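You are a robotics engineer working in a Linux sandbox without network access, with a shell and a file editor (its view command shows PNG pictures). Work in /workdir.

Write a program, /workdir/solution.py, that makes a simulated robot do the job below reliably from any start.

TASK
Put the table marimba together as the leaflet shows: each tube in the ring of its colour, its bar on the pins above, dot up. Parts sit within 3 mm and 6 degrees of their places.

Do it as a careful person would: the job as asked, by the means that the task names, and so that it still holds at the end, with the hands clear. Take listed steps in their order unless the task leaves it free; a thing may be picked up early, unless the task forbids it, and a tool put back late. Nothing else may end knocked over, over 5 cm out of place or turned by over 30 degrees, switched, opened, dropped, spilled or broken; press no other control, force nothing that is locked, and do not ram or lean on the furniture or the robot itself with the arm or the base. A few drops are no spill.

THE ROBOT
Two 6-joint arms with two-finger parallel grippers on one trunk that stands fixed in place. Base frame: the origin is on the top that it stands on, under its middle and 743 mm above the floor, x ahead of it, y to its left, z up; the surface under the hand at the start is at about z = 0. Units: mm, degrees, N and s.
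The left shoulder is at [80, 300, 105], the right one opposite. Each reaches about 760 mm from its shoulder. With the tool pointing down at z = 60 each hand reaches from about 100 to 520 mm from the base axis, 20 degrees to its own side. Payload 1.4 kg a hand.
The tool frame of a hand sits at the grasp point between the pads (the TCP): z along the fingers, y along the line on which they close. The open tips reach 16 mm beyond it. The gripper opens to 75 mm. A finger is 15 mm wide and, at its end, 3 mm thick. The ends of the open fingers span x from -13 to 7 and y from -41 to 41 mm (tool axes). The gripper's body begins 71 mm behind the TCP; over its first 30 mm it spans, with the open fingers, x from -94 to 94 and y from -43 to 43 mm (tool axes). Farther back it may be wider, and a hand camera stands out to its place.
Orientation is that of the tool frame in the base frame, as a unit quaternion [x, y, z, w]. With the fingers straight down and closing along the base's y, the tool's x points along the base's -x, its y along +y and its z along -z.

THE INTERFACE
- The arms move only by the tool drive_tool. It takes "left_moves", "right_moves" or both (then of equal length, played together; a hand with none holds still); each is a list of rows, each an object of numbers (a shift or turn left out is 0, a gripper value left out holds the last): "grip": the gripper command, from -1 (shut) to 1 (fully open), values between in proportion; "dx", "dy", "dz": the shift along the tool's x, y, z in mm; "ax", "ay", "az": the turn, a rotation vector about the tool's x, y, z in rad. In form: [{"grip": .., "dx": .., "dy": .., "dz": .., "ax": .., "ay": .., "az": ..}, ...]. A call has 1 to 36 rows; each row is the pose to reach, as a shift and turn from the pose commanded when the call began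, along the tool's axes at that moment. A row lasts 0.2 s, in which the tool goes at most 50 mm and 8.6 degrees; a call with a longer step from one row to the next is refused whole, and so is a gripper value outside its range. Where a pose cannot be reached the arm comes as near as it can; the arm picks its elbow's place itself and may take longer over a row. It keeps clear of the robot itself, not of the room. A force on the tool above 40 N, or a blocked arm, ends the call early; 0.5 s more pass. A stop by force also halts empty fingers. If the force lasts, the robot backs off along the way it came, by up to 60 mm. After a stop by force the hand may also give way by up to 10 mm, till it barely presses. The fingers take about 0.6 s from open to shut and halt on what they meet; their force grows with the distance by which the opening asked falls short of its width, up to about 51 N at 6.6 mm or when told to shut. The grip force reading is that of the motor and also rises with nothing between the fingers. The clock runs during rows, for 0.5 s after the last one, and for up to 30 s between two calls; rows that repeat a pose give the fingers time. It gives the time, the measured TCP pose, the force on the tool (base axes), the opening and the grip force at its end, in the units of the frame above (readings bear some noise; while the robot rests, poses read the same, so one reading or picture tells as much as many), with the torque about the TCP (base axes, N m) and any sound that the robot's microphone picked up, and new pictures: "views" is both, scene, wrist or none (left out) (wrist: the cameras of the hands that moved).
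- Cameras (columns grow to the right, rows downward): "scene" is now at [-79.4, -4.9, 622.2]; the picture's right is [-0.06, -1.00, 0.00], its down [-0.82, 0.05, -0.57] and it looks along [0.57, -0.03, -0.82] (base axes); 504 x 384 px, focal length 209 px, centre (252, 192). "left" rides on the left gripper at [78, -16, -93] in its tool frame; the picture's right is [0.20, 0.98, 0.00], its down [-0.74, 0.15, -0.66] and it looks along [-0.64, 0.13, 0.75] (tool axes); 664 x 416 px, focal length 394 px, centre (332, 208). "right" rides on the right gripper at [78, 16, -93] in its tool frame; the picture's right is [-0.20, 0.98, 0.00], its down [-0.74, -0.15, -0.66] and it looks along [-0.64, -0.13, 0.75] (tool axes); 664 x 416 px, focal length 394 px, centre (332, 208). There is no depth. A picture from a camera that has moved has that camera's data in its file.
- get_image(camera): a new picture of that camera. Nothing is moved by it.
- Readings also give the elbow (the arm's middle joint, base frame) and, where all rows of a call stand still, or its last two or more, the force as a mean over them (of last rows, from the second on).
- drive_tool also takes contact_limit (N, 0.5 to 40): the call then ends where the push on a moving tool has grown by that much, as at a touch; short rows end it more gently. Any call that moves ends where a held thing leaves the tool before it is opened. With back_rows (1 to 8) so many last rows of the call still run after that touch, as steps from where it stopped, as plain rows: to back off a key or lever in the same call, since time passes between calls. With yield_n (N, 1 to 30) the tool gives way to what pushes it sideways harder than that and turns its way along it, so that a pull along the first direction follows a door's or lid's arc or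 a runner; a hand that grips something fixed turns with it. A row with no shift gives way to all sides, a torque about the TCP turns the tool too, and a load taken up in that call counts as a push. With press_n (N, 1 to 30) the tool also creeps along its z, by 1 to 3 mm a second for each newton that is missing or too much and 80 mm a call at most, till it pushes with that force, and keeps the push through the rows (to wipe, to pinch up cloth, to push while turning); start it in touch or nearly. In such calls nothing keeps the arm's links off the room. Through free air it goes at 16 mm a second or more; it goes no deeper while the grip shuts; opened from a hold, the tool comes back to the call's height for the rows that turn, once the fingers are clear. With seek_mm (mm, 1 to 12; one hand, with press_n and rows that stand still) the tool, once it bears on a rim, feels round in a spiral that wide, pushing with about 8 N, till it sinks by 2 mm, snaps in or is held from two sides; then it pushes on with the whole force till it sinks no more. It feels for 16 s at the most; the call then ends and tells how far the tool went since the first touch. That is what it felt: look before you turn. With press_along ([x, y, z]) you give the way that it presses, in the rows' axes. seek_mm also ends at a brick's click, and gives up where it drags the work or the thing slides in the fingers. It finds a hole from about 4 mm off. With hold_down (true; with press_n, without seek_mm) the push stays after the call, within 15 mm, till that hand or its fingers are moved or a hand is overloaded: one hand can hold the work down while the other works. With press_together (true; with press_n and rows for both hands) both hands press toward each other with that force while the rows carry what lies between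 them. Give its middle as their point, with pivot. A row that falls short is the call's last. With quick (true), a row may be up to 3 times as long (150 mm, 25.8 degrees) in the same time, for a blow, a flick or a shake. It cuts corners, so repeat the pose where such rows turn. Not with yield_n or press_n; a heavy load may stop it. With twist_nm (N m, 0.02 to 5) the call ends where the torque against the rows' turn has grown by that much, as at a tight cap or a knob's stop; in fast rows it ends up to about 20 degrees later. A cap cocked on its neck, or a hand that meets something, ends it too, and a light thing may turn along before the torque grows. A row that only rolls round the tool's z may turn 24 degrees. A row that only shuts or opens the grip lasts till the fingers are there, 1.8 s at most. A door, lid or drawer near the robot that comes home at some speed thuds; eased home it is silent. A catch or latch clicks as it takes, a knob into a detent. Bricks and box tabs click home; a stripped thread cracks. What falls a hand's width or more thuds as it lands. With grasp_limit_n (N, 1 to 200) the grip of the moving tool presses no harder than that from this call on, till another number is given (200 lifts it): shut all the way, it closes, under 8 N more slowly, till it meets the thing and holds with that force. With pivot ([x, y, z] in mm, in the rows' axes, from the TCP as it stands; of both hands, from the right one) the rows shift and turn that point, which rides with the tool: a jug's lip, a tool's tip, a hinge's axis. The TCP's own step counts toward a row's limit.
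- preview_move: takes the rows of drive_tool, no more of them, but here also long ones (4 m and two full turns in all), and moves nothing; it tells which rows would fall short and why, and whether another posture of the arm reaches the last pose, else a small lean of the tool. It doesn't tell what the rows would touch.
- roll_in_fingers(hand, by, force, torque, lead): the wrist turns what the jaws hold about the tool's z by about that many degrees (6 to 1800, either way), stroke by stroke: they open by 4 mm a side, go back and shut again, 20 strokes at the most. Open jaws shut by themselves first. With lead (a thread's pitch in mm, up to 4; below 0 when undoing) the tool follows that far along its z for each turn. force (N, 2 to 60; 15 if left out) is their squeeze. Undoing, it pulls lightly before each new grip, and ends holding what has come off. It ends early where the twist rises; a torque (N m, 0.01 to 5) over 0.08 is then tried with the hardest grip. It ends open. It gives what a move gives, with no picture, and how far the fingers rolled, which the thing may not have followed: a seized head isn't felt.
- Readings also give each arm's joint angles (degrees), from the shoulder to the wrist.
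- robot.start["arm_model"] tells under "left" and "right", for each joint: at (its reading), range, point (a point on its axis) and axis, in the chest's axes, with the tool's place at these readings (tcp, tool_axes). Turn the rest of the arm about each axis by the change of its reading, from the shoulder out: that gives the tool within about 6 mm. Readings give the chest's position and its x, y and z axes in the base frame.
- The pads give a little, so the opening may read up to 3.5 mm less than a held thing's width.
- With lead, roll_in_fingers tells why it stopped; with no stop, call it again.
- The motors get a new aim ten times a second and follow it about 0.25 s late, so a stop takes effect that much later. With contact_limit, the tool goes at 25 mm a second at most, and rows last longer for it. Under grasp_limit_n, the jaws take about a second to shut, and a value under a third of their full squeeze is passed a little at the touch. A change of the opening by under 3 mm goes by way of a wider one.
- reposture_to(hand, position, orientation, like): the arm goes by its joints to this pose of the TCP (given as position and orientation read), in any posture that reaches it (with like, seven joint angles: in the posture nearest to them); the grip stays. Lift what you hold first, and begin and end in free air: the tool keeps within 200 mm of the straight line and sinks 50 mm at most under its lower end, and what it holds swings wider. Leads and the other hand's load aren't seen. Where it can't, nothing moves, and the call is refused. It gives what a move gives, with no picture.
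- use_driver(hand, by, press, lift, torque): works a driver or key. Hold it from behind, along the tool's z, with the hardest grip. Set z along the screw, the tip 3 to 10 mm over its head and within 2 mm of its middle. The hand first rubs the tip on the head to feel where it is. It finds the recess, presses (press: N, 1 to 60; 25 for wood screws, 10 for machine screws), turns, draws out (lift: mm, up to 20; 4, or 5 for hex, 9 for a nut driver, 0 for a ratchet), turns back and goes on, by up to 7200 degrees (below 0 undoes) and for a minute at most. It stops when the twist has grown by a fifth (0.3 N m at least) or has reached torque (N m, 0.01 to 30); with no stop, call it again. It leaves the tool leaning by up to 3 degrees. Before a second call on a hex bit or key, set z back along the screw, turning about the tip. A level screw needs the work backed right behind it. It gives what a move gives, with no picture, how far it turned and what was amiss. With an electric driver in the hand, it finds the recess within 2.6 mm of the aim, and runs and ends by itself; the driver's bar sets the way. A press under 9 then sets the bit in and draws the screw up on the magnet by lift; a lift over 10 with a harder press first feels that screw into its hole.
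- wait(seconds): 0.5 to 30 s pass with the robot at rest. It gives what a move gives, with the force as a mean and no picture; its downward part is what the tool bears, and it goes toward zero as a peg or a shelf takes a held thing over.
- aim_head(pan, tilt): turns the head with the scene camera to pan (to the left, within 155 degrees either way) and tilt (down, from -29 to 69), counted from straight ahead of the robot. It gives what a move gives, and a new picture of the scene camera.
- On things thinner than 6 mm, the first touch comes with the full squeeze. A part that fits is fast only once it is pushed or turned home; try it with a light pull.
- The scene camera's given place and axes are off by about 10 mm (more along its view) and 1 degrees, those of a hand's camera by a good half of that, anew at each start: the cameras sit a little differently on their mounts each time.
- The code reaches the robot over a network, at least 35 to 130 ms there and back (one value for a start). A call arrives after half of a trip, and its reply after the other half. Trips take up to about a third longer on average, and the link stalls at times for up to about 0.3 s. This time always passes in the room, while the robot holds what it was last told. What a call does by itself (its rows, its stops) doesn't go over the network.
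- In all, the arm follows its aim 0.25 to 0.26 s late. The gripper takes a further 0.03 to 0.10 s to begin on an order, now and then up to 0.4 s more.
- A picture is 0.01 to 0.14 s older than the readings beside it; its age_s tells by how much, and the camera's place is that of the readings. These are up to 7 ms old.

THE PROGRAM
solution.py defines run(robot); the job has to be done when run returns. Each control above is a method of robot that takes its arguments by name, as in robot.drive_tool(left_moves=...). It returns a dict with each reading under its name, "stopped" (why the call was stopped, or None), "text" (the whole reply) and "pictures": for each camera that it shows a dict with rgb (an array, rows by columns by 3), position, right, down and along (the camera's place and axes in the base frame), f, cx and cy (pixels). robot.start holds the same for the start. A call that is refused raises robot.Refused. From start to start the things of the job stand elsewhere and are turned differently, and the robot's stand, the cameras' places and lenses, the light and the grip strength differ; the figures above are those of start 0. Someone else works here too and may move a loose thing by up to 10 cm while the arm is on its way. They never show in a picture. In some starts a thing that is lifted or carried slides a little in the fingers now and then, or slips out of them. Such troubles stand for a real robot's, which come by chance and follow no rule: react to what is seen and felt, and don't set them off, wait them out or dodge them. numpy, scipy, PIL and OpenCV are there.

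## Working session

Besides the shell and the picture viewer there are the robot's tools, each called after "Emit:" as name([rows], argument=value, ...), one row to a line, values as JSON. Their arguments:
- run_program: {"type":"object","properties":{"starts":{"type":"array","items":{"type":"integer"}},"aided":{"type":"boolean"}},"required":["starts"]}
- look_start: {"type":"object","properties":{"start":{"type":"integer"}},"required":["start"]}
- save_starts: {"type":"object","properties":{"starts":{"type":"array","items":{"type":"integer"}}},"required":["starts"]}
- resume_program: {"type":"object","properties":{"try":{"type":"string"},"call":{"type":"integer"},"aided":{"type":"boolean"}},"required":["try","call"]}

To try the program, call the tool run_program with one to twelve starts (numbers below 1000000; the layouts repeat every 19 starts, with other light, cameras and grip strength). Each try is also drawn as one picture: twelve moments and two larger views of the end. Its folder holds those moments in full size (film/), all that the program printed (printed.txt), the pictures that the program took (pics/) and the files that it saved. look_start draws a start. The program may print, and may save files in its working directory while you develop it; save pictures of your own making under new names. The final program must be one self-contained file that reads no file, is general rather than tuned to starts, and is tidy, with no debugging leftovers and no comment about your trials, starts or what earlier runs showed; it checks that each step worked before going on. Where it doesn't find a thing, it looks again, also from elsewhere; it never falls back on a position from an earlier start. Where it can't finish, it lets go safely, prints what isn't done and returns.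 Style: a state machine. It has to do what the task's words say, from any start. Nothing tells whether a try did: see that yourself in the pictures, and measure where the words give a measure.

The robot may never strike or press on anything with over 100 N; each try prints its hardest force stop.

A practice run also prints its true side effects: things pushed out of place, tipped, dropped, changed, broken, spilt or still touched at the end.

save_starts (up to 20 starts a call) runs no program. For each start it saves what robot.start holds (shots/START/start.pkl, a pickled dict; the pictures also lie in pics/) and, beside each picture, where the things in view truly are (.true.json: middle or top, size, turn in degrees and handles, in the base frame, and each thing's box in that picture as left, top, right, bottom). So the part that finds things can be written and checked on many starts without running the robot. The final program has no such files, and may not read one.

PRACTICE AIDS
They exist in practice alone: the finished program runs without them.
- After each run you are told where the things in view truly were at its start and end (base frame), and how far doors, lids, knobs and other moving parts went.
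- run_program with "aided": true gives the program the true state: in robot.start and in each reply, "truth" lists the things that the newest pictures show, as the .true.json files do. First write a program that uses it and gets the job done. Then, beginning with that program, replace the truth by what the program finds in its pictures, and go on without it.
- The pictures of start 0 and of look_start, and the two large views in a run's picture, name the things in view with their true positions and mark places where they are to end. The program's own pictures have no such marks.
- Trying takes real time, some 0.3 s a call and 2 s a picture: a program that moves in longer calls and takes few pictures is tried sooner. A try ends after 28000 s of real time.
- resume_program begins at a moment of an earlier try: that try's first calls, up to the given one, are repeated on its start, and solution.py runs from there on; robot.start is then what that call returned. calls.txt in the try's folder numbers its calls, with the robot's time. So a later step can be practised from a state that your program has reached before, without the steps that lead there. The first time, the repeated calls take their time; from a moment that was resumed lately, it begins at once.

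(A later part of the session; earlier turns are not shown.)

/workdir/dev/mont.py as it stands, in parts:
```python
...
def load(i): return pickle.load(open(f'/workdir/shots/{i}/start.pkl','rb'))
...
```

Emit:
run_program(starts=[1000,1001,1002,1003,1004,1005,1006,1007,1008,1009,1010,1011], aided=false)

```text
start 1000: the program ran to its end; ended at 610 s after 262 calls; force stops 0; side effects: none; picture: runs/050_start1000/film.png
truly, at the start (base frame, mm): marimba frame middle [290.0, 153.0, 81.0], turned -1.0 degrees; red-collared tube middle [357.0, 622.0, 53.0], turned 51.0 degrees; red-dotted bar middle [414.0, -325.0, 8.0], turned 63.0 degrees; orange-collared tube middle [210.0, -115.0, 47.0], turned 16.0 degrees; orange-dotted bar middle [356.0, 342.0, 8.0], turned -32.0 degrees; yellow-dotted bar middle [555.0, 4.0, 8.0], turned -160.0 degrees; green-collared tube middle [162.0, 308.0, 35.0], turned -55.0 degrees; green-dotted bar middle [400.0, -53.0, 8.0], turned -94.0 degrees; blue-collared tube middle [369.0, -153.0, 31.0], turned 13.0 degrees; blue-dotted bar middle [303.0, 716.0, 8.0], turned -113.0 degrees; marimba mallet middle [640.0, -270.0, 11.0], turned -95.0 degrees; marimba mallet middle [640.0, -220.0, 11.0], turned -86.0 degrees; leaflet middle [620.0, 567.0, 133.0], turned -87.0 degrees; beeswax tin lid middle [660.0, -40.0, 27.0], turned -90.0 degrees; beeswax tin middle [660.0, -40.0, 15.0], turned -90.0 degrees
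truly, at the end (base frame, mm): marimba frame middle [290.0, 153.0, 81.0], turned -1.0 degrees; red-collared tube middle [177.0, 156.0, 85.0], turned -45.0 degrees; red-dotted bar middle [178.0, 155.0, 149.0], turned 179.0 degrees; orange-collared tube middle [234.0, 154.0, 91.0], turned 46.0 degrees; orange-dotted bar middle [234.0, 154.0, 149.0], turned 179.0 degrees; yellow-collared tube middle [289.0, 153.0, 99.0], turned -92.0 degrees; yellow-dotted bar middle [290.0, 154.0, 149.0], turned 179.0 degrees; green-collared tube middle [346.0, 152.0, 103.0], turned -16.0 degrees; green-dotted bar middle [346.0, 153.0, 149.0], turned 179.0 degrees; blue-collared tube middle [402.0, 151.0, 107.0], turned -22.0 degrees; blue-dotted bar middle [402.0, 150.0, 149.0], turned 179.0 degrees; leaflet middle [620.0, 567.0, 133.0], turned -87.0 degrees
The red tube is in place.
The orange tube is in place.
The yellow tube is in place.
The green tube is in place.
The blue tube is in place.
The red bar is in place.
The orange bar is in place.
The yellow bar is in place.
The green bar is in place.
The blue bar is in place.
The marimba is put together.

start 1001: the program ran to its end; ended at 648 s after 263 calls; force stops 0; side effects: none; picture: runs/050_start1001/film.png
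truly, at the start (base frame, mm): marimba frame middle [247.0, 30.0, 81.0], turned -9.0 degrees; red-collared tube middle [365.0, 400.0, 53.0], turned 86.0 degrees; red-dotted bar middle [535.0, -109.0, 8.0], turned 115.0 degrees; orange-collared tube middle [425.0, -266.0, 47.0], turned -131.0 degrees; orange-dotted bar middle [330.0, 210.0, 8.0], turned -78.0 degrees; yellow-collared tube middle [220.0, 337.0, 40.0], turned -40.0 degrees; yellow-dotted bar middle [228.0, -559.0, 8.0], turned 59.0 degrees; green-collared tube middle [289.0, 336.0, 35.0], turned 23.0 degrees; green-dotted bar middle [239.0, -240.0, 8.0], turned -7.0 degrees; blue-dotted bar middle [240.0, 491.0, 8.0], turned -57.0 degrees; leaflet middle [602.0, 269.0, 133.0], turned -99.0 degrees; beeswax tin lid middle [660.0, -240.0, 27.0], turned -90.0 degrees; beeswax tin middle [660.0, -240.0, 15.0], turned -90.0 degrees; marimba mallet middle [640.0, -420.0, 11.0], turned -86.0 degrees; marimba mallet middle [640.0, -470.0, 11.0], turned -95.0 degrees
truly, at the end (base frame, mm): marimba frame middle [247.0, 30.0, 81.0], turned -9.0 degrees; red-collared tube middle [136.0, 48.0, 85.0], turned -1.0 degrees; red-dotted bar middle [136.0, 47.0, 149.0], turned 171.0 degrees; orange-collared tube middle [191.0, 39.0, 91.0], turned -80.0 degrees; orange-dotted bar middle [192.0, 38.0, 149.0], turned 171.0 degrees; yellow-collared tube middle [247.0, 30.0, 99.0], turned -80.0 degrees; yellow-dotted bar middle [246.0, 29.0, 149.0], turned 171.0 degrees; green-collared tube middle [302.0, 21.0, 103.0], turned -79.0 degrees; green-dotted bar middle [303.0, 21.0, 149.0], turned -9.0 degrees; blue-collared tube middle [358.0, 12.0, 107.0], turned 129.0 degrees; blue-dotted bar middle [357.0, 12.0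, 149.0], turned 171.0 degrees; leaflet middle [602.0, 269.0, 133.0], turned -99.0 degrees
The red tube is in place.
The orange tube is in place.
The yellow tube is in place.
The green tube is in place.
The blue tube is in place.
The red bar is in place.
The orange bar is in place.
fetch: the yellow bar has been moved
The yellow bar is in place.
The green bar is in place.
seat: the left arm was stopped: stopped in row 13 (left hand): the held thing left the tool; the commanded pose is now the measured one
The blue bar is in place.
The marimba is put together.

start 1002: the program ran to its end; ended at 737 s after 328 calls; force stops 0; side effects: none; picture: runs/050_start1002/film.png
truly, at the start (base frame, mm): marimba frame middle [450.0, -81.0, 81.0], turned 176.0 degrees; red-dotted bar middle [247.0, -302.0, 8.0], turned 102.0 degrees; orange-collared tube middle [413.0, -404.0, 47.0], turned -155.0 degrees; orange-dotted bar middle [154.0, 173.0, 8.0], turned 17.0 degrees; yellow-collared tube middle [359.0, 458.0, 40.0], turned -138.0 degrees; yellow-dotted bar middle [171.0, -121.0, 8.0], turned -148.0 degrees; green-collared tube middle [192.0, 307.0, 35.0], turned -160.0 degrees; green-dotted bar middle [519.0, -250.0, 8.0], turned 107.0 degrees; blue-dotted bar middle [321.0, 324.0, 8.0], turned 95.0 degrees; leaflet middle [576.0, 350.0, 133.0], turned -92.0 degrees; beeswax tin lid middle [660.0, -240.0, 27.0], turned -90.0 degrees; beeswax tin middle [660.0, -240.0, 15.0], turned -90.0 degrees; marimba mallet middle [640.0, -420.0, 11.0], turned -86.0 degrees
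truly, at the end (base frame, mm): marimba frame middle [307.0, -93.0, 81.0], turned -179.0 degrees; red-collared tube middle [418.0, -91.0, 85.0], turned 18.0 degrees; red-dotted bar middle [419.0, -90.0, 149.0], turned 1.0 degrees; orange-collared tube middle [363.0, -92.0, 91.0], turned -80.0 degrees; orange-dotted bar middle [363.0, -93.0, 149.0], turned 1.0 degrees; yellow-dotted bar middle [307.0, -94.0, 149.0], turned -179.0 degrees; green-dotted bar middle [251.0, -95.0, 149.0], turned -179.0 degrees; blue-collared tube middle [195.0, -96.0, 107.0], turned -95.0 degrees; blue-dotted bar middle [195.0, -94.0, 149.0], turned 1.0 degrees; leaflet middle [576.0, 350.0, 133.0], turned -92.0 degrees
The red tube is in place.
The orange tube is in place.
The yellow tube is in place.
fetch: the green tube is not where it was
The green tube is in place.
The blue tube is in place.
The red bar is in place.
The orange bar is in place.
The yellow bar is in place.
The green bar is in place.
The blue bar is in place.
The marimba is put together.

start 1003: the program ran to its end; ended at 761 s after 331 calls; force stops 0; side effects: none; picture: runs/050_start1003/film.png
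truly, at the start (base frame, mm): marimba frame middle [260.0, -42.0, 81.0], turned -44.0 degrees; red-collared tube middle [173.0, 200.0, 53.0], turned -57.0 degrees; red-dotted bar middle [400.0, -547.0, 8.0], turned -55.0 degrees; orange-collared tube middle [163.0, -512.0, 47.0], turned -130.0 degrees; orange-dotted bar middle [442.0, 234.0, 8.0], turned -103.0 degrees; yellow-collared tube middle [252.0, 228.0, 40.0], turned 75.0 degrees; yellow-dotted bar middle [253.0, -343.0, 8.0], turned -89.0 degrees; green-collared tube middle [305.0, 400.0, 35.0], turned -22.0 degrees; green-dotted bar middle [493.0, -217.0, 8.0], turned 13.0 degrees; blue-dotted bar middle [324.0, 511.0, 8.0], turned -143.0 degrees; beeswax tin lid middle [660.0, -240.0, 27.0], turned -90.0 degrees; leaflet middle [682.0, 219.0, 133.0], turned -93.0 degrees; beeswax tin middle [660.0, -240.0, 15.0], turned -90.0 degrees; marimba mallet middle [640.0, -420.0, 11.0], turned -86.0 degrees
truly, at the end (base frame, mm): marimba frame middle [260.0, -42.0, 81.0], turned -44.0 degrees; red-dotted bar middle [180.0, 37.0, 149.0], turned -44.0 degrees; orange-dotted bar middle [221.0, -3.0, 149.0], turned 136.0 degrees; yellow-dotted bar middle [260.0, -42.0, 149.0], turned -44.0 degrees; green-dotted bar middle [299.0, -81.0, 149.0], turned 136.0 degrees; blue-dotted bar middle [340.0, -119.0, 149.0], turned 136.0 degrees
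seat: the left arm was stopped: stopped in row 18 (left hand): the held thing left the tool; the commanded pose is now the measured one
The red tube is in place.
The orange tube is in place.
The yellow tube is in place.
The green tube is in place.
The blue tube is in place.
The red bar is in place.
The orange bar is in place.
The yellow bar is in place.
The green bar is in place.
The blue bar is in place.
The marimba is put together.

start 1004: the program ran to its end; ended at 651 s after 289 calls; force stops 0; side effects: none; picture: runs/050_start1004/film.png
truly, at the start (base frame, mm): marimba frame middle [528.0, -8.0, 81.0], turned 0.0 degrees; red-collared tube middle [282.0, 59.0, 53.0], turned 115.0 degrees; red-dotted bar middle [257.0, -324.0, 8.0], turned -87.0 degrees; orange-collared tube middle [323.0, -136.0, 47.0], turned 1.0 degrees; orange-dotted bar middle [181.0, 189.0, 8.0], turned -121.0 degrees; yellow-collared tube middle [496.0, 444.0, 40.0], turned -179.0 degrees; yellow-dotted bar middle [199.0, -485.0, 8.0], turned 38.0 degrees; green-collared tube middle [356.0, 180.0, 35.0], turned 89.0 degrees; green-dotted bar middle [149.0, -104.0, 8.0], turned -92.0 degrees; blue-collared tube middle [500.0, -204.0, 31.0], turned -26.0 degrees; blue-dotted bar middle [283.0, 335.0, 8.0], turned -103.0 degrees; leaflet middle [674.0, 327.0, 133.0], turned -82.0 degrees; beeswax tin lid middle [660.0, -240.0, 27.0], turned -90.0 degrees; beeswax tin middle [660.0, -240.0, 15.0], turned -90.0 degrees; marimba mallet middle [640.0, -420.0, 11.0], turned -86.0 degrees; marimba mallet middle [640.0, -470.0, 11.0], turned -95.0 degrees
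truly, at the end (base frame, mm): marimba frame middle [251.0, -8.0, 81.0], turned 2.0 degrees; red-collared tube middle [139.0, -11.0, 85.0], turned 140.0 degrees; red-dotted bar middle [138.0, -12.0, 149.0], turned 2.0 degrees; orange-collared tube middle [195.0, -9.0, 91.0], turned -11.0 degrees; orange-dotted bar middle [195.0, -9.0, 149.0], turned -178.0 degrees; yellow-collared tube middle [251.0, -8.0, 99.0], turned 80.0 degrees; yellow-dotted bar middle [251.0, -8.0, 149.0], turned -178.0 degrees; green-collared tube middle [307.0, -6.0, 103.0], turned 21.0 degrees; green-dotted bar middle [307.0, -7.0, 149.0], turned 2.0 degrees; blue-collared tube middle [363.0, -3.0, 107.0], turned 5.0 degrees; blue-dotted bar middle [362.0, -4.0, 149.0], turned -178.0 degrees
The red tube is in place.
The orange tube is in place.
The yellow tube is in place.
The green tube is in place.
The blue tube is in place.
The red bar is in place.
The orange bar is in place.
The yellow bar is in place.
The green bar is in place.
The blue bar is in place.
The marimba is put together.

start 1005: the program ran to its end; ended at 4050 s after 860 calls; force stops 0; side effects: mb tube blue on the floor; picture: runs/050_start1005/film.png
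truly, at the start (base frame, mm): marimba frame middle [391.0, 192.0, 81.0], turned -127.0 degrees; red-collared tube middle [728.0, 461.0, 53.0], turned 108.0 degrees; red-dotted bar middle [117.0, 120.0, 8.0], turned 55.0 degrees; orange-collared tube middle [121.0, -121.0, 47.0], turned -32.0 degrees; orange-dotted bar middle [528.0, 370.0, 8.0], turned -129.0 degrees; yellow-collared tube middle [534.0, 508.0, 40.0], turned -49.0 degrees; yellow-dotted bar middle [315.0, -115.0, 8.0], turned 179.0 degrees; green-collared tube middle [342.0, 411.0, 35.0], turned 74.0 degrees; green-dotted bar middle [233.0, 322.0, 8.0], turned -40.0 degrees; blue-collared tube middle [-91.0, -60.0, 31.0], turned 111.0 degrees; blue-dotted bar middle [428.0, 563.0, 8.0], turned 2.0 degrees; beeswax tin lid middle [438.0, -212.0, 27.0], turned -135.0 degrees; beeswax tin middle [438.0, -212.0, 15.0], turned -135.0 degrees; marimba mallet middle [297.0, -326.0, 11.0], turned -131.0 degrees; marimba mallet middle [262.0, -361.0, 11.0], turned -140.0 degrees
truly, at the end (base frame, mm): marimba frame middle [391.0, 192.0, 81.0], turned -127.0 degrees; red-collared tube middle [459.0, 281.0, 85.0], turned 94.0 degrees; red-dotted bar middle [117.0, 120.0, 8.0], turned 55.0 degrees; orange-collared tube middle [425.0, 237.0, 91.0], turned 5.0 degrees; yellow-collared tube middle [391.0, 192.0, 99.0], turned -103.0 degrees; yellow-dotted bar middle [315.0, -115.0, 8.0], turned 179.0 degrees; green-collared tube middle [357.0, 148.0, 103.0], turned 13.0 degrees; green-dotted bar middle [233.0, 322.0, 8.0], turned -40.0 degrees; marimba mallet middle [262.0, -361.0, 11.0], turned -140.0 degrees; marimba mallet middle [297.0, -326.0, 11.0], turned -131.0 degrees; beeswax tin lid middle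 [438.0, -212.0, 27.0], turned -135.0 degrees; beeswax tin middle [438.0, -212.0, 15.0], turned -135.0 degrees
The red tube is in place.
The orange tube is in place.
The yellow tube is in place.
The green tube is in place.
fetch: the fingers have missed the blue tube
seat: the left arm was stopped: stopped in row 20 (left hand): the held thing left the tool; the commanded pose is now the measured one
search: not found: blue tube
search: not found: blue tube
search: the frame is not where it was
search: not found: blue tube
search: not found: blue tube
search: not found: blue tube
search: not found: blue tube
search: not found: blue tube
search: not found: blue tube
search: not found: blue tube
search: not found: blue tube
search: not found: blue tube
search: not found: blue tube
search: not found: blue tube
search: not found: blue tube
search: not found: blue tube
search: not found: blue tube
search: not found: blue tube
search: not found: blue tube
Not in place: blue tube, red bar, orange bar, yellow bar, green bar, blue bar

start 1006: the program ran to its end; ended at 573 s after 260 calls; force stops 0; side effects: none; picture: runs/050_start1006/film.png
truly, at the start (base frame, mm): marimba frame middle [320.0, -10.0, 81.0], turned -2.0 degrees; red-collared tube middle [265.0, 365.0, 53.0], turned -106.0 degrees; red-dotted bar middle [387.0, -203.0, 8.0], turned 110.0 degrees; orange-collared tube middle [377.0, -449.0, 47.0], turned 74.0 degrees; orange-dotted bar middle [173.0, 183.0, 8.0], turned 113.0 degrees; yellow-collared tube middle [346.0, 402.0, 40.0], turned 73.0 degrees; yellow-dotted bar middle [233.0, -365.0, 8.0], turned 104.0 degrees; green-collared tube middle [452.0, 464.0, 35.0], turned -80.0 degrees; green-dotted bar middle [292.0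, -523.0, 8.0], turned -87.0 degrees; blue-collared tube middle [253.0, -192.0, 31.0], turned -23.0 degrees; blue-dotted bar middle [433.0, 252.0, 8.0], turned -80.0 degrees; leaflet middle [654.0, 297.0, 133.0], turned -89.0 degrees; beeswax tin lid middle [660.0, -240.0, 27.0], turned -90.0 degrees; beeswax tin middle [660.0, -240.0, 15.0], turned -90.0 degrees; marimba mallet middle [640.0, -420.0, 11.0], turned -86.0 degrees; marimba mallet middle [640.0, -470.0, 11.0], turned -95.0 degrees
truly, at the end (base frame, mm): marimba frame middle [320.0, -10.0, 81.0], turned -2.0 degrees; red-collared tube middle [208.0, -7.0, 85.0], turned 163.0 degrees; red-dotted bar middle [208.0, -7.0, 149.0], turned 178.0 degrees; orange-collared tube middle [264.0, -7.0, 91.0], turned 154.0 degrees; orange-dotted bar middle [265.0, -8.0, 149.0], turned -2.0 degrees; yellow-collared tube middle [319.0, -10.0, 99.0], turned -7.0 degrees; yellow-dotted bar middle [320.0, -10.0, 149.0], turned 178.0 degrees; green-collared tube middle [376.0, -11.0, 103.0], turned -167.0 degrees; green-dotted bar middle [377.0, -11.0, 149.0], turned -2.0 degrees; blue-collared tube middle [433.0, -14.0, 107.0], turned 10.0 degrees; blue-dotted bar middle [433.0, -14.0, 149.0], turned 179.0 degrees
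The red tube is in place.
The orange tube is in place.
The yellow tube is in place.
The green tube is in place.
The blue tube is in place.
The red bar is in place.
fetch: the orange bar is not where it was
The orange bar is in place.
The yellow bar is in place.
The green bar is in place.
The blue bar is in place.
The marimba is put together.

start 1007: the program ran to its end; ended at 822 s after 333 calls; force stops 0; side effects: none; picture: runs/050_start1007/film.png
truly, at the start (base frame, mm): marimba frame middle [446.0, -159.0, 81.0], turned -176.0 degrees; red-collared tube middle [357.0, 382.0, 53.0], turned 31.0 degrees; red-dotted bar middle [499.0, -381.0, 8.0], turned -178.0 degrees; orange-collared tube middle [368.0, -503.0, 47.0], turned -145.0 degrees; orange-dotted bar middle [373.0, 74.0, 8.0], turned 47.0 degrees; yellow-collared tube middle [96.0, 148.0, 40.0], turned 60.0 degrees; yellow-dotted bar middle [136.0, -136.0, 8.0], turned 49.0 degrees; green-collared tube middle [222.0, 273.0, 35.0], turned -114.0 degrees; green-dotted bar middle [352.0, -369.0, 8.0], turned 160.0 degrees; blue-collared tube middle [203.0, -397.0, 31.0], turned 144.0 degrees; blue-dotted bar middle [144.0, 1.0, 8.0], turned -70.0 degrees; leaflet middle [636.0, 218.0, 133.0], turned -88.0 degrees; beeswax tin lid middle [660.0, -340.0, 27.0], turned -90.0 degrees; beeswax tin middle [660.0, -340.0, 15.0], turned -90.0 degrees; marimba mallet middle [640.0, -520.0, 11.0], turned -86.0 degrees
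truly, at the end (base frame, mm): marimba frame middle [306.0, -148.0, 81.0], turned 177.0 degrees; red-collared tube middle [417.0, -154.0, 85.0], turned -23.0 degrees; red-dotted bar middle [418.0, -153.0, 149.0], turned -3.0 degrees; orange-collared tube middle [362.0, -151.0, 91.0], turned -72.0 degrees; orange-dotted bar middle [362.0, -150.0, 149.0], turned -3.0 degrees; yellow-collared tube middle [306.0, -147.0, 99.0], turned 10.0 degrees; yellow-dotted bar middle [306.0, -149.0, 149.0], turned -3.0 degrees; green-collared tube middle [250.0, -146.0, 103.0], turned 153.0 degrees; green-dotted bar middle [250.0, -146.0, 149.0], turned 177.0 degrees; blue-collared tube middle [194.0, -142.0, 107.0], turned -87.0 degrees; blue-dotted bar middle [193.0, -144.0, 149.0], turned -3.0 degrees
The red tube is in place.
The orange tube is in place.
The yellow tube is in place.
The green tube is in place.
The blue tube is in place.
The red bar is in place.
The orange bar is in place.
The yellow bar is in place.
The green bar is in place.
The blue bar is in place.
The marimba is put together.

start 1008: the program ran to its end; ended at 663 s after 280 calls; force stops 0; side effects: none; picture: runs/050_start1008/film.png
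truly, at the start (base frame, mm): marimba frame middle [350.0, 183.0, 81.0], turned 156.0 degrees; red-collared tube middle [453.0, 498.0, 53.0], turned 18.0 degrees; red-dotted bar middle [377.0, -267.0, 8.0], turned -66.0 degrees; orange-collared tube middle [337.0, -142.0, 47.0], turned 50.0 degrees; orange-dotted bar middle [311.0, 527.0, 8.0], turned -131.0 degrees; yellow-collared tube middle [178.0, 565.0, 40.0], turned 121.0 degrees; yellow-dotted bar middle [110.0, -90.0, 8.0], turned 4.0 degrees; green-collared tube middle [301.0, 645.0, 35.0], turned -113.0 degrees; green-dotted bar middle [327.0, -38.0, 8.0], turned -108.0 degrees; blue-collared tube middle [496.0, -33.0, 31.0], turned 75.0 degrees; blue-dotted bar middle [46.0, 480.0, 8.0], turned 27.0 degrees; marimba mallet middle [640.0, -270.0, 11.0], turned -95.0 degrees; marimba mallet middle [640.0, -220.0, 11.0], turned -86.0 degrees; leaflet middle [661.0, 557.0, 133.0], turned -98.0 degrees; beeswax tin lid middle [660.0, -40.0, 27.0], turned -90.0 degrees; beeswax tin middle [660.0, -40.0, 15.0], turned -90.0 degrees
truly, at the end (base frame, mm): marimba frame middle [309.0, 146.0, 81.0], turned 173.0 degrees; red-collared tube middle [420.0, 132.0, 85.0], turned -40.0 degrees; red-dotted bar middle [421.0, 131.0, 149.0], turned -7.0 degrees; orange-collared tube middle [365.0, 139.0, 91.0], turned 89.0 degrees; orange-dotted bar middle [365.0, 138.0, 149.0], turned 173.0 degrees; yellow-collared tube middle [309.0, 145.0, 99.0], turned 16.0 degrees; yellow-dotted bar middle [310.0, 146.0, 149.0], turned -7.0 degrees; green-collared tube middle [252.0, 153.0, 103.0], turned 124.0 degrees; green-dotted bar middle [253.0, 153.0, 149.0], turned 173.0 degrees; blue-collared tube middle [198.0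, 160.0, 107.0], turned 107.0 degrees; blue-dotted bar middle [198.0, 159.0, 149.0], turned 173.0 degrees
The red tube is in place.
The orange tube is in place.
The yellow tube is in place.
fetch: the green tube is not where it was
The green tube is in place.
The blue tube is in place.
The red bar is in place.
The orange bar is in place.
The yellow bar is in place.
The green bar is in place.
The blue bar is in place.
The marimba is put together.

start 1009: the program ran to its end; ended at 640 s after 291 calls; force stops 0; side effects: none; picture: runs/050_start1009/film.png
truly, at the start (base frame, mm): marimba frame middle [336.0, -14.0, 81.0], turned -89.0 degrees; red-collared tube middle [205.0, 0.0, 53.0], turned -118.0 degrees; red-dotted bar middle [117.0, -102.0, 8.0], turned -20.0 degrees; orange-collared tube middle [252.0, -574.0, 47.0], turned -155.0 degrees; orange-dotted bar middle [393.0, 202.0, 8.0], turned 94.0 degrees; yellow-collared tube middle [367.0, 266.0, 40.0], turned 55.0 degrees; yellow-dotted bar middle [344.0, -408.0, 8.0], turned 14.0 degrees; green-collared tube middle [196.0, 261.0, 35.0], turned 130.0 degrees; green-dotted bar middle [482.0, -271.0, 8.0], turned -131.0 degrees; blue-dotted bar middle [323.0, 469.0, 8.0], turned 50.0 degrees; leaflet middle [632.0, 389.0, 133.0], turned -90.0 degrees; beeswax tin lid middle [660.0, -240.0, 27.0], turned -90.0 degrees; beeswax tin middle [660.0, -240.0, 15.0], turned -90.0 degrees; marimba mallet middle [640.0, -420.0, 11.0], turned -86.0 degrees; marimba mallet middle [640.0, -470.0, 11.0], turned -95.0 degrees
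truly, at the end (base frame, mm): marimba frame middle [336.0, -14.0, 81.0], turned -89.0 degrees; red-collared tube middle [333.0, 98.0, 85.0], turned -95.0 degrees; red-dotted bar middle [333.0, 98.0, 149.0], turned 91.0 degrees; orange-collared tube middle [336.0, 42.0, 91.0], turned -49.0 degrees; orange-dotted bar middle [334.0, 42.0, 149.0], turned 91.0 degrees; yellow-dotted bar middle [337.0, -14.0, 149.0], turned 91.0 degrees; green-dotted bar middle [337.0, -70.0, 149.0], turned -89.0 degrees; blue-dotted bar middle [338.0, -126.0, 149.0], turned -89.0 degrees; leaflet middle [632.0, 389.0, 133.0], turned -90.0 degrees
The red tube is in place.
The orange tube is in place.
The yellow tube is in place.
The green tube is in place.
The blue tube is in place.
The red bar is in place.
The orange bar is in place.
The yellow bar is in place.
The green bar is in place.
The blue bar is in place.
The marimba is put together.

start 1010: the program ran to its end; ended at 585 s after 262 calls; force stops 0; side effects: none; picture: runs/050_start1010/film.png
truly, at the start (base frame, mm): marimba frame middle [288.0, 115.0, 81.0], turned 89.0 degrees; red-collared tube middle [58.0, 574.0, 53.0], turned 97.0 degrees; red-dotted bar middle [415.0, -96.0, 8.0], turned 91.0 degrees; orange-collared tube middle [467.0, -1.0, 47.0], turned -105.0 degrees; orange-dotted bar middle [226.0, 362.0, 8.0], turned 73.0 degrees; yellow-collared tube middle [393.0, 337.0, 40.0], turned 75.0 degrees; yellow-dotted bar middle [79.0, -142.0, 8.0], turned 53.0 degrees; green-collared tube middle [210.0, 525.0, 35.0], turned 150.0 degrees; green-dotted bar middle [347.0, -293.0, 8.0], turned 103.0 degrees; blue-collared tube middle [274.0, -145.0, 31.0], turned -158.0 degrees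; blue-dotted bar middle [320.0, 525.0, 8.0], turned -24.0 degrees; leaflet middle [676.0, 394.0, 133.0], turned -91.0 degrees; marimba mallet middle [640.0, -270.0, 11.0], turned -95.0 degrees; marimba mallet middle [640.0, -220.0, 11.0], turned -86.0 degrees; beeswax tin lid middle [660.0, -40.0, 27.0], turned -90.0 degrees; beeswax tin middle [660.0, -40.0, 15.0], turned -90.0 degrees
truly, at the end (base frame, mm): marimba frame middle [288.0, 115.0, 81.0], turned 89.0 degrees; red-collared tube middle [287.0, 3.0, 85.0], turned -41.0 degrees; red-dotted bar middle [288.0, 3.0, 149.0], turned 89.0 degrees; orange-collared tube middle [289.0, 59.0, 91.0], turned -54.0 degrees; orange-dotted bar middle [287.0, 58.0, 149.0], turned 89.0 degrees; yellow-collared tube middle [288.0, 115.0, 99.0], turned -46.0 degrees; yellow-dotted bar middle [287.0, 115.0, 149.0], turned 89.0 degrees; green-dotted bar middle [288.0, 171.0, 149.0], turned -91.0 degrees; blue-dotted bar middle [289.0, 226.0, 149.0], turned -91.0 degrees
The red tube is in place.
The orange tube is in place.
The yellow tube is in place.
The green tube is in place.
The blue tube is in place.
The red bar is in place.
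The orange bar is in place.
The yellow bar is in place.
The green bar is in place.
The blue bar is in place.
The marimba is put together.

start 1011: the program ran to its end; ended at 757 s after 313 calls; force stops 0; side effects: none; picture: runs/050_start1011/film.png
truly, at the start (base frame, mm): marimba frame middle [513.0, -133.0, 81.0], turned 179.0 degrees; red-collared tube middle [277.0, 189.0, 53.0], turned 33.0 degrees; red-dotted bar middle [491.0, -361.0, 8.0], turned -83.0 degrees; orange-collared tube middle [244.0, -486.0, 47.0], turned -27.0 degrees; orange-dotted bar middle [374.0, 122.0, 8.0], turned -10.0 degrees; yellow-collared tube middle [293.0, 278.0, 40.0], turned 16.0 degrees; yellow-dotted bar middle [250.0, -291.0, 8.0], turned 62.0 degrees; green-collared tube middle [364.0, 254.0, 35.0], turned -75.0 degrees; green-dotted bar middle [430.0, -525.0, 8.0], turned -178.0 degrees; blue-collared tube middle [323.0, -506.0, 31.0], turned -83.0 degrees; blue-dotted bar middle [148.0, -90.0, 8.0], turned 146.0 degrees; leaflet middle [632.0, 273.0, 133.0], turned -96.0 degrees
truly, at the end (base frame, mm): marimba frame middle [333.0, -105.0, 81.0], turned 171.0 degrees; red-dotted bar middle [444.0, -124.0, 149.0], turned -9.0 degrees; orange-dotted bar middle [388.0, -113.0, 149.0], turned -9.0 degrees; yellow-collared tube middle [334.0, -105.0, 99.0], turned -57.0 degrees; yellow-dotted bar middle [333.0, -106.0, 149.0], turned 171.0 degrees; green-collared tube middle [278.0, -96.0, 103.0], turned -148.0 degrees; green-dotted bar middle [277.0, -97.0, 149.0], turned -9.0 degrees; blue-collared tube middle [223.0, -87.0, 107.0], turned 8.0 degrees; blue-dotted bar middle [223.0, -87.0, 149.0], turned -9.0 degrees; leaflet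 middle [632.0, 273.0, 133.0], turned -96.0 degrees
The red tube is in place.
The orange tube is in place.
The yellow tube is in place.
The green tube is in place.
The blue tube is in place.
The red bar is in place.
seat: the right arm was stopped: stopped in row 9 (right hand): the held thing left the tool; the commanded pose is now the measured one
The orange bar is in place.
The yellow bar is in place.
seat: the right arm was stopped: stopped in row 11 (right hand): the held thing left the tool; the commanded pose is now the measured one
choose: no hand can take the green bar to its place
The green bar is in place.
The blue bar is in place.
The marimba is put together.
```

View /workdir/runs/050_start1005/film.png

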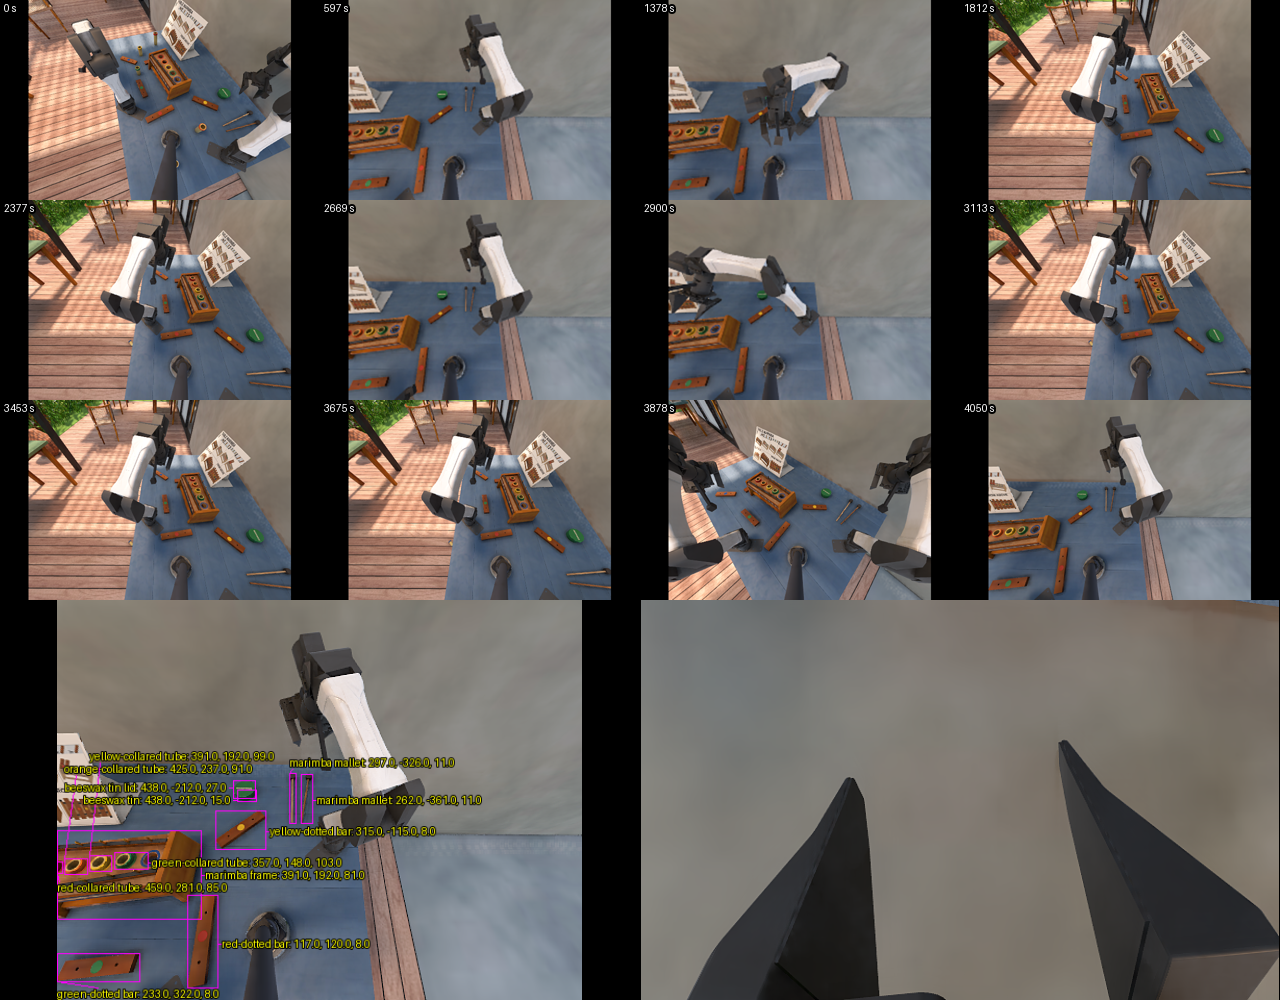

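```bash
cd /workdir; cp solution.py dev/solution_050.py; cp -r src dev/src_050; ls runs/050_start1005; ls runs/050_start1005/pics | wc -l; sed -n 120,200p runs/050_start1005/calls.txt | cut -c1-200; cat dev/calls.py; ls dev
```

```text
calls.txt
film
film.png
pics
printed.txt
solution.py
1128
120 357.2 s drive_tool
121 363.6 s drive_tool
122 365.6 s drive_tool
123 367.1 s drive_tool
124 367.2 s get_image
125 369.1 s drive_tool
126 371.0 s drive_tool
127 372.8 s drive_tool
128 374.6 s drive_tool
129 376.1 s drive_tool
130 377.7 s drive_tool
131 381.5 s drive_tool
132 390.9 s drive_tool
133 392.7 s drive_tool
134 395.4 s drive_tool
135 397.1 s drive_tool
136 397.2 s get_image
137 398.8 s drive_tool
138 400.3 s drive_tool
139 402.1 s drive_tool
140 404.1 s drive_tool
141 405.8 s drive_tool
142 407.4 s drive_tool
143 419.4 s drive_tool
144 420.2 s drive_tool
145 421.3 s aim_head
146 430.9 s drive_tool
147 433.3 s drive_tool
148 443.2 s drive_tool
149 446.0 s drive_tool
150 455.5 s drive_tool
151 458.2 s drive_tool
152 460.6 s drive_tool
153 462.3 s drive_tool
154 463.7 s drive_tool
155 465.1 s drive_tool
156 465.2 s get_image
157 467.0 s drive_tool
158 468.4 s drive_tool
159 469.9 s drive_tool
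160 471.3 s drive_tool
161 473.1 s drive_tool
162 474.8 s drive_tool
163 484.6 s drive_tool
164 486.4 s drive_tool
165 493.3 s drive_tool
166 494.4 s aim_head
167 496.5 s aim_head
168 498.7 s aim_head
169 504.8 s drive_tool
170 508.3 s drive_tool
171 515.9 s drive_tool
172 523.7 s drive_tool
173 528.2 s drive_tool
174 533.8 s drive_tool
175 542.1 s drive_tool
176 542.9 s drive_tool
177 548.6 s drive_tool
178 552.7 s drive_tool
179 559.5 s drive_tool
180 569.0 s drive_tool
181 570.6 s drive_tool
182 578.5 s drive_tool
183 583.7 s drive_tool
184 588.7 s drive_tool
185 597.4 s drive_tool
186 600.0 s drive_tool
187 607.1 s drive_tool
188 613.2 s drive_tool
189 617.7 s drive_tool
190 625.9 s drive_tool
191 626.8 s drive_tool
192 633.6 s drive_tool
193 641.9 s drive_tool
194 648.7 s drive_tool
195 656.7 s drive_tool
196 665.3 s drive_tool
197 666.4 s drive_tool
198 674.6 s drive_tool
199 676.5 s drive_tool
200 684.5 s drive_tool
from rp import *
R=Replay(sys.argv[1]); a,b=int(sys.argv[2]),int(sys.argv[3])
for i in range(a,b+1):
    n,kw,r=R.log[i-1]
    if isinstance(r,str) or "time" not in r: print(i,n,r if isinstance(r,str) else ""); continue
    s='left' if 'left_moves' in kw or kw.get('camera')=='left' else 'right'
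    print(i,n,s,len(kw.get(s+'_moves',[])),f"t{r['time']:.1f}",np.array(r[s+'_position']),'F',np.array(r[s+'_contact_force']),'w',r[s+'_gripper_width'],'g',r[s+'_gripper_force'],r['stopped'] or '',[l for l in r['text'].split('\n') if 'sound' in l.lower() or 'thud' in l.lower()] or '')
_all.py
base.py
c1.py
c2.py
c3.py
c4.py
c5.py
c6.py
c7.py
cal1.py
cal2.py
calls.py
col.pkl
col1.py
crop.py
d1.py
d10.py
d11.py
d12.py
d2.py
d3.py
d4.py
d5.py
d6.py
d7.py
d8.py
d9.py
data.py
dim1.py
dim2.py
dim3.py
dim4.py
dump.py
dumpheld.py
dv.py
e1.py
e10.py
e11.py
e12.py
e13.py
e14.py
e2.py
e3.py
e4.py
e5.py
e6.py
e7.py
e8.py
e9.py
ed.py
f1.py
fake.py
feas.py
feas2.py
fing1.py
fing2.py
fing3.py
grid.py
h1.py
h2.py
h3.py
k1.py
k2.py
kin.py
lab1.py
layouts.py
lib.py
log.py
mk.sh
mont.py
p1.py
p2.py
p3.py
pl1.py
pl2.py
plot.py
r1.py
r2.py
r3.py
r4.py
r5.py
r6.py
r7.py
resume.json
rp.py
s1.py
sfm1.py
sfm2.py
sn.py
snap.py
solution_050.py
src_050
src_before_tidy
st1.py
st2.py
sub.py
t1.py
t10.py
t11.py
t12.py
t13.py
t14.py
t2.py
t3.py
t4.py
t5.py
t6.py
t7.py
t8.py
t9.py
tb1.py
tb2.py
top.py
unused.py
v1.py
v2.py
v3.py
vis0.py
```

```bash
cd /workdir; ls runs/050_start1005/pics | grep png | sed -n 45,85p | tr '\n' ' '; cat runs/050_start1005/pics/$(ls runs/050_start1005/pics | grep json | sed -n 70p); cat dev/mont.py; cat dev/rp.py; cat dev/snap.py | head -40
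```

```text
107_left.png 110_left.png 120_left.png 121_left.png 122_left.png 126_left.png 132_left.png 136_left.png 142_left.png 143_left.png 144_left.png 147_left.png 152_left.png 155_left.png 162_left.png 166_right.png 167_right.png 169_right.png 179_scene.png 181_right.png 186_left.png 187_left.png 191_left.png 202_scene.png 203_scene.png 204_scene.png 205_right.png 206_right.png 207_right.png 209_left.png 211_left.png 213_left.png 215_right.png 216_right.png 219_right.png 220_right.png 222_left.png 225_left.png 226_left.png 227_left.png 228_left.png {"position": [-103.0, -57.1, 622.2], "right": [-0.7073, -0.7069, 0.0], "down": [-0.5793, 0.5796, -0.5731], "along": [0.4052, -0.4054, -0.8195], "f": 198.3, "cx": 252.0, "cy": 192.0, "age_s": 0.035}import pickle,cv2,numpy as np,sys
def load(i): return pickle.load(open(f'/workdir/shots/{i}/start.pkl','rb'))
if __name__=='__main__':
    for k,grp in enumerate([range(0,6),range(6,12),range(12,19)]):
        ims=[]
        for i in grp:
            im=load(i)['pictures']['scene']['rgb'][:,:,::-1].copy()
            cv2.putText(im,str(i),(5,25),0,0.9,(0,0,255),2)
            ims.append(im)
        while len(ims)%3: ims.append(ims[0]*0)
        m=np.vstack([np.hstack(ims[j:j+3]) for j in range(0,len(ims),3)])
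        cv2.imwrite(f'/workdir/view/scenes{k}.png',m)
from lib import *
from PIL import Image
class Done(BaseException): pass
class Replay:
    """Plays back a logged run; stops with Done when the calls differ or n is reached."""
    class Refused(Exception): pass
    def __init__(s,run,upto=10**9):
        s.dir=glob.glob(f'/workdir/runs/{run}*')[0]; s.start,s.log=pickle.load(open(s.dir+'/log.pkl','rb')); s.n=0; s.upto=upto
        s.truth={t['name']:t for t in s.start.get('truth',[])}
        s.files=sorted(glob.glob(s.dir+'/pics/*.png')); s.files=[f for f in s.files if not os.path.basename(f).startswith('000')]; s.k=0
    def __getattr__(s,name):
        def call(**kw):
            if s.n>=min(s.upto,len(s.log)): raise Done('end')
            n,k,r=s.log[s.n]
            if n!=name: raise Done(f'differs at {s.n}: {n} vs {name}')
            s.n+=1
            if isinstance(r,str): raise s.Refused(r)
            r=dict(r); r['pictures']={c:{**p,'rgb':s.rgb(s.n,c)} for c,p in r['pictures'].items()}
            s.truth.update({t['name']:t for t in r.get('truth',[])}); s.last=r
            return r
        return call
    def rgb(s,n,c):
        i=sum(len(r['pictures']) for _,_,r in s.log[:n-1] if not isinstance(r,str))
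        return np.array(Image.open(sorted(s.files,key=lambda f:int(os.path.basename(f).split('_')[0]))[i]).convert('RGB'))
def replay(run,upto,hook=None):
    """The job as it stood when it was about to make call upto+1."""
    R=Replay(run,upto); job=Job(R)
    if hook: hook(job,R)
    try: job.run()
    except Done as e: print('replay:',e,R.n)
    return job,R
def overlay(w,view,things,s=2):
    im=None
    for th in things:
        T=w.belief.expect(view.camera,th)[0]; im=draw(view.picture,w.shape(th)(inverse(T)[:3,3]),T,im,s)
    return im
"""snap.py RUN N: pickles the job as it stood before call N+1 (replayed with the run's own code) as plain poses"""
from rp import *
import rp
def full_replay(run,n):
    R=Replay(run,n); g={'__name__':'sol'}; exec(open(R.dir+'/solution.py').read(),g); J=[]
    init=g['Job'].__init__
    def i2(s,r): init(s,r); J.append(s)
    g['Job'].__init__=i2; g['_print']=lambda *a:None; g['_pk']=type('P',(),dict(dump=staticmethod(lambda *a:None))); here=os.getcwd(); os.chdir('/tmp')
    try: g['run'](R)
    except Done as e: print('replay:',e,R.n)
    os.chdir(here); return J[0],R,g
if __name__=='__main__':
  job,R,g=full_replay(sys.argv[1],int(sys.argv[2])); w=job.work
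  pickle.dump(dict(start=R.start,known={t.name:t.place() for t in w.things if t.found},seated=[p.name for p in w.frame.seated],fences=[tuple(s) for s in w.fences],
  table={k:getattr(w.table,k) for k in('seen','bare','pale','wooden')},footholds=w.footholds,arms=[(a.q,a.errors,a.parent.local,a.camera.local) for a in w.arms],truth=R.truth),open(f'/tmp/snap_{sys.argv[1]}.pkl','wb'))
```

```bash
cd /workdir; python - <<'EOF'
import cv2,numpy as np,json
d='runs/050_start1005/pics/'
names='142_left 143_left 144_left 147_left 152_left 155_left 162_left 166_right 167_right 169_right 179_scene 181_right 186_left 187_left 191_left 202_scene 203_scene 204_scene'.split()
ims=[]
for n in names:
    im=cv2.resize(cv2.imread(d+n+'.png'),(480,320)); j=json.load(open(d+n+'.json')); print(n,j['position'],j['along'])
    cv2.putText(im,n,(5,25),0,0.8,(0,255,255),2); ims.append(im)
ims=ims[6:]
cv2.imwrite('view/a.png',np.vstack([np.hstack(ims[j:j+3]) for j in range(0,len(ims),3)]))
EOF
```

```text
142_left [264.5, 241.8, 252.0] [0.8566, -0.2863, -0.4295]
143_left [327.3, 299.8, 281.6] [0.1969, 0.5681, -0.7991]
144_left [271.8, 316.2, 196.0] [0.4815, 0.6537, -0.5838]
147_left [278.2, 324.8, 152.0] [0.4877, 0.651, -0.5816]
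152_left [243.3, 166.3, 303.2] [0.8394, -0.1245, -0.5291]
155_left [255.4, 162.1, 257.2] [0.8038, -0.1061, -0.5853]
162_left [239.4, 169.1, 270.3] [0.8019, -0.1035, -0.5885]
166_right [-218.7, -191.4, 247.0] [0.3703, 0.7678, -0.5228]
167_right [-219.8, -130.2, 164.4] [0.7949, 0.4351, -0.423]
169_right [-206.5, -116.3, 125.5] [0.7931, 0.4364, -0.425]
179_scene [-79.3, -0.1, 622.2] [0.573, -0.0007, -0.8196]
181_right [11.3, -149.2, 251.3] [-0.6772, 0.1748, -0.7147]
186_left [-63.2, 163.5, 264.3] [-0.4154, -0.4262, -0.8037]
187_left [-36.6, 64.0, 227.6] [-0.5413, -0.1499, -0.8274]
191_left [-31.0, 63.8, 184.3] [-0.5367, -0.1493, -0.8305]
202_scene [-79.3, -0.1, 622.2] [0.573, -0.0007, -0.8196]
203_scene [-103.0, 57.1, 622.2] [0.4051, 0.4053, -0.8195]
204_scene [-103.0, -57.1, 622.2] [0.4052, -0.4054, -0.8195]
```

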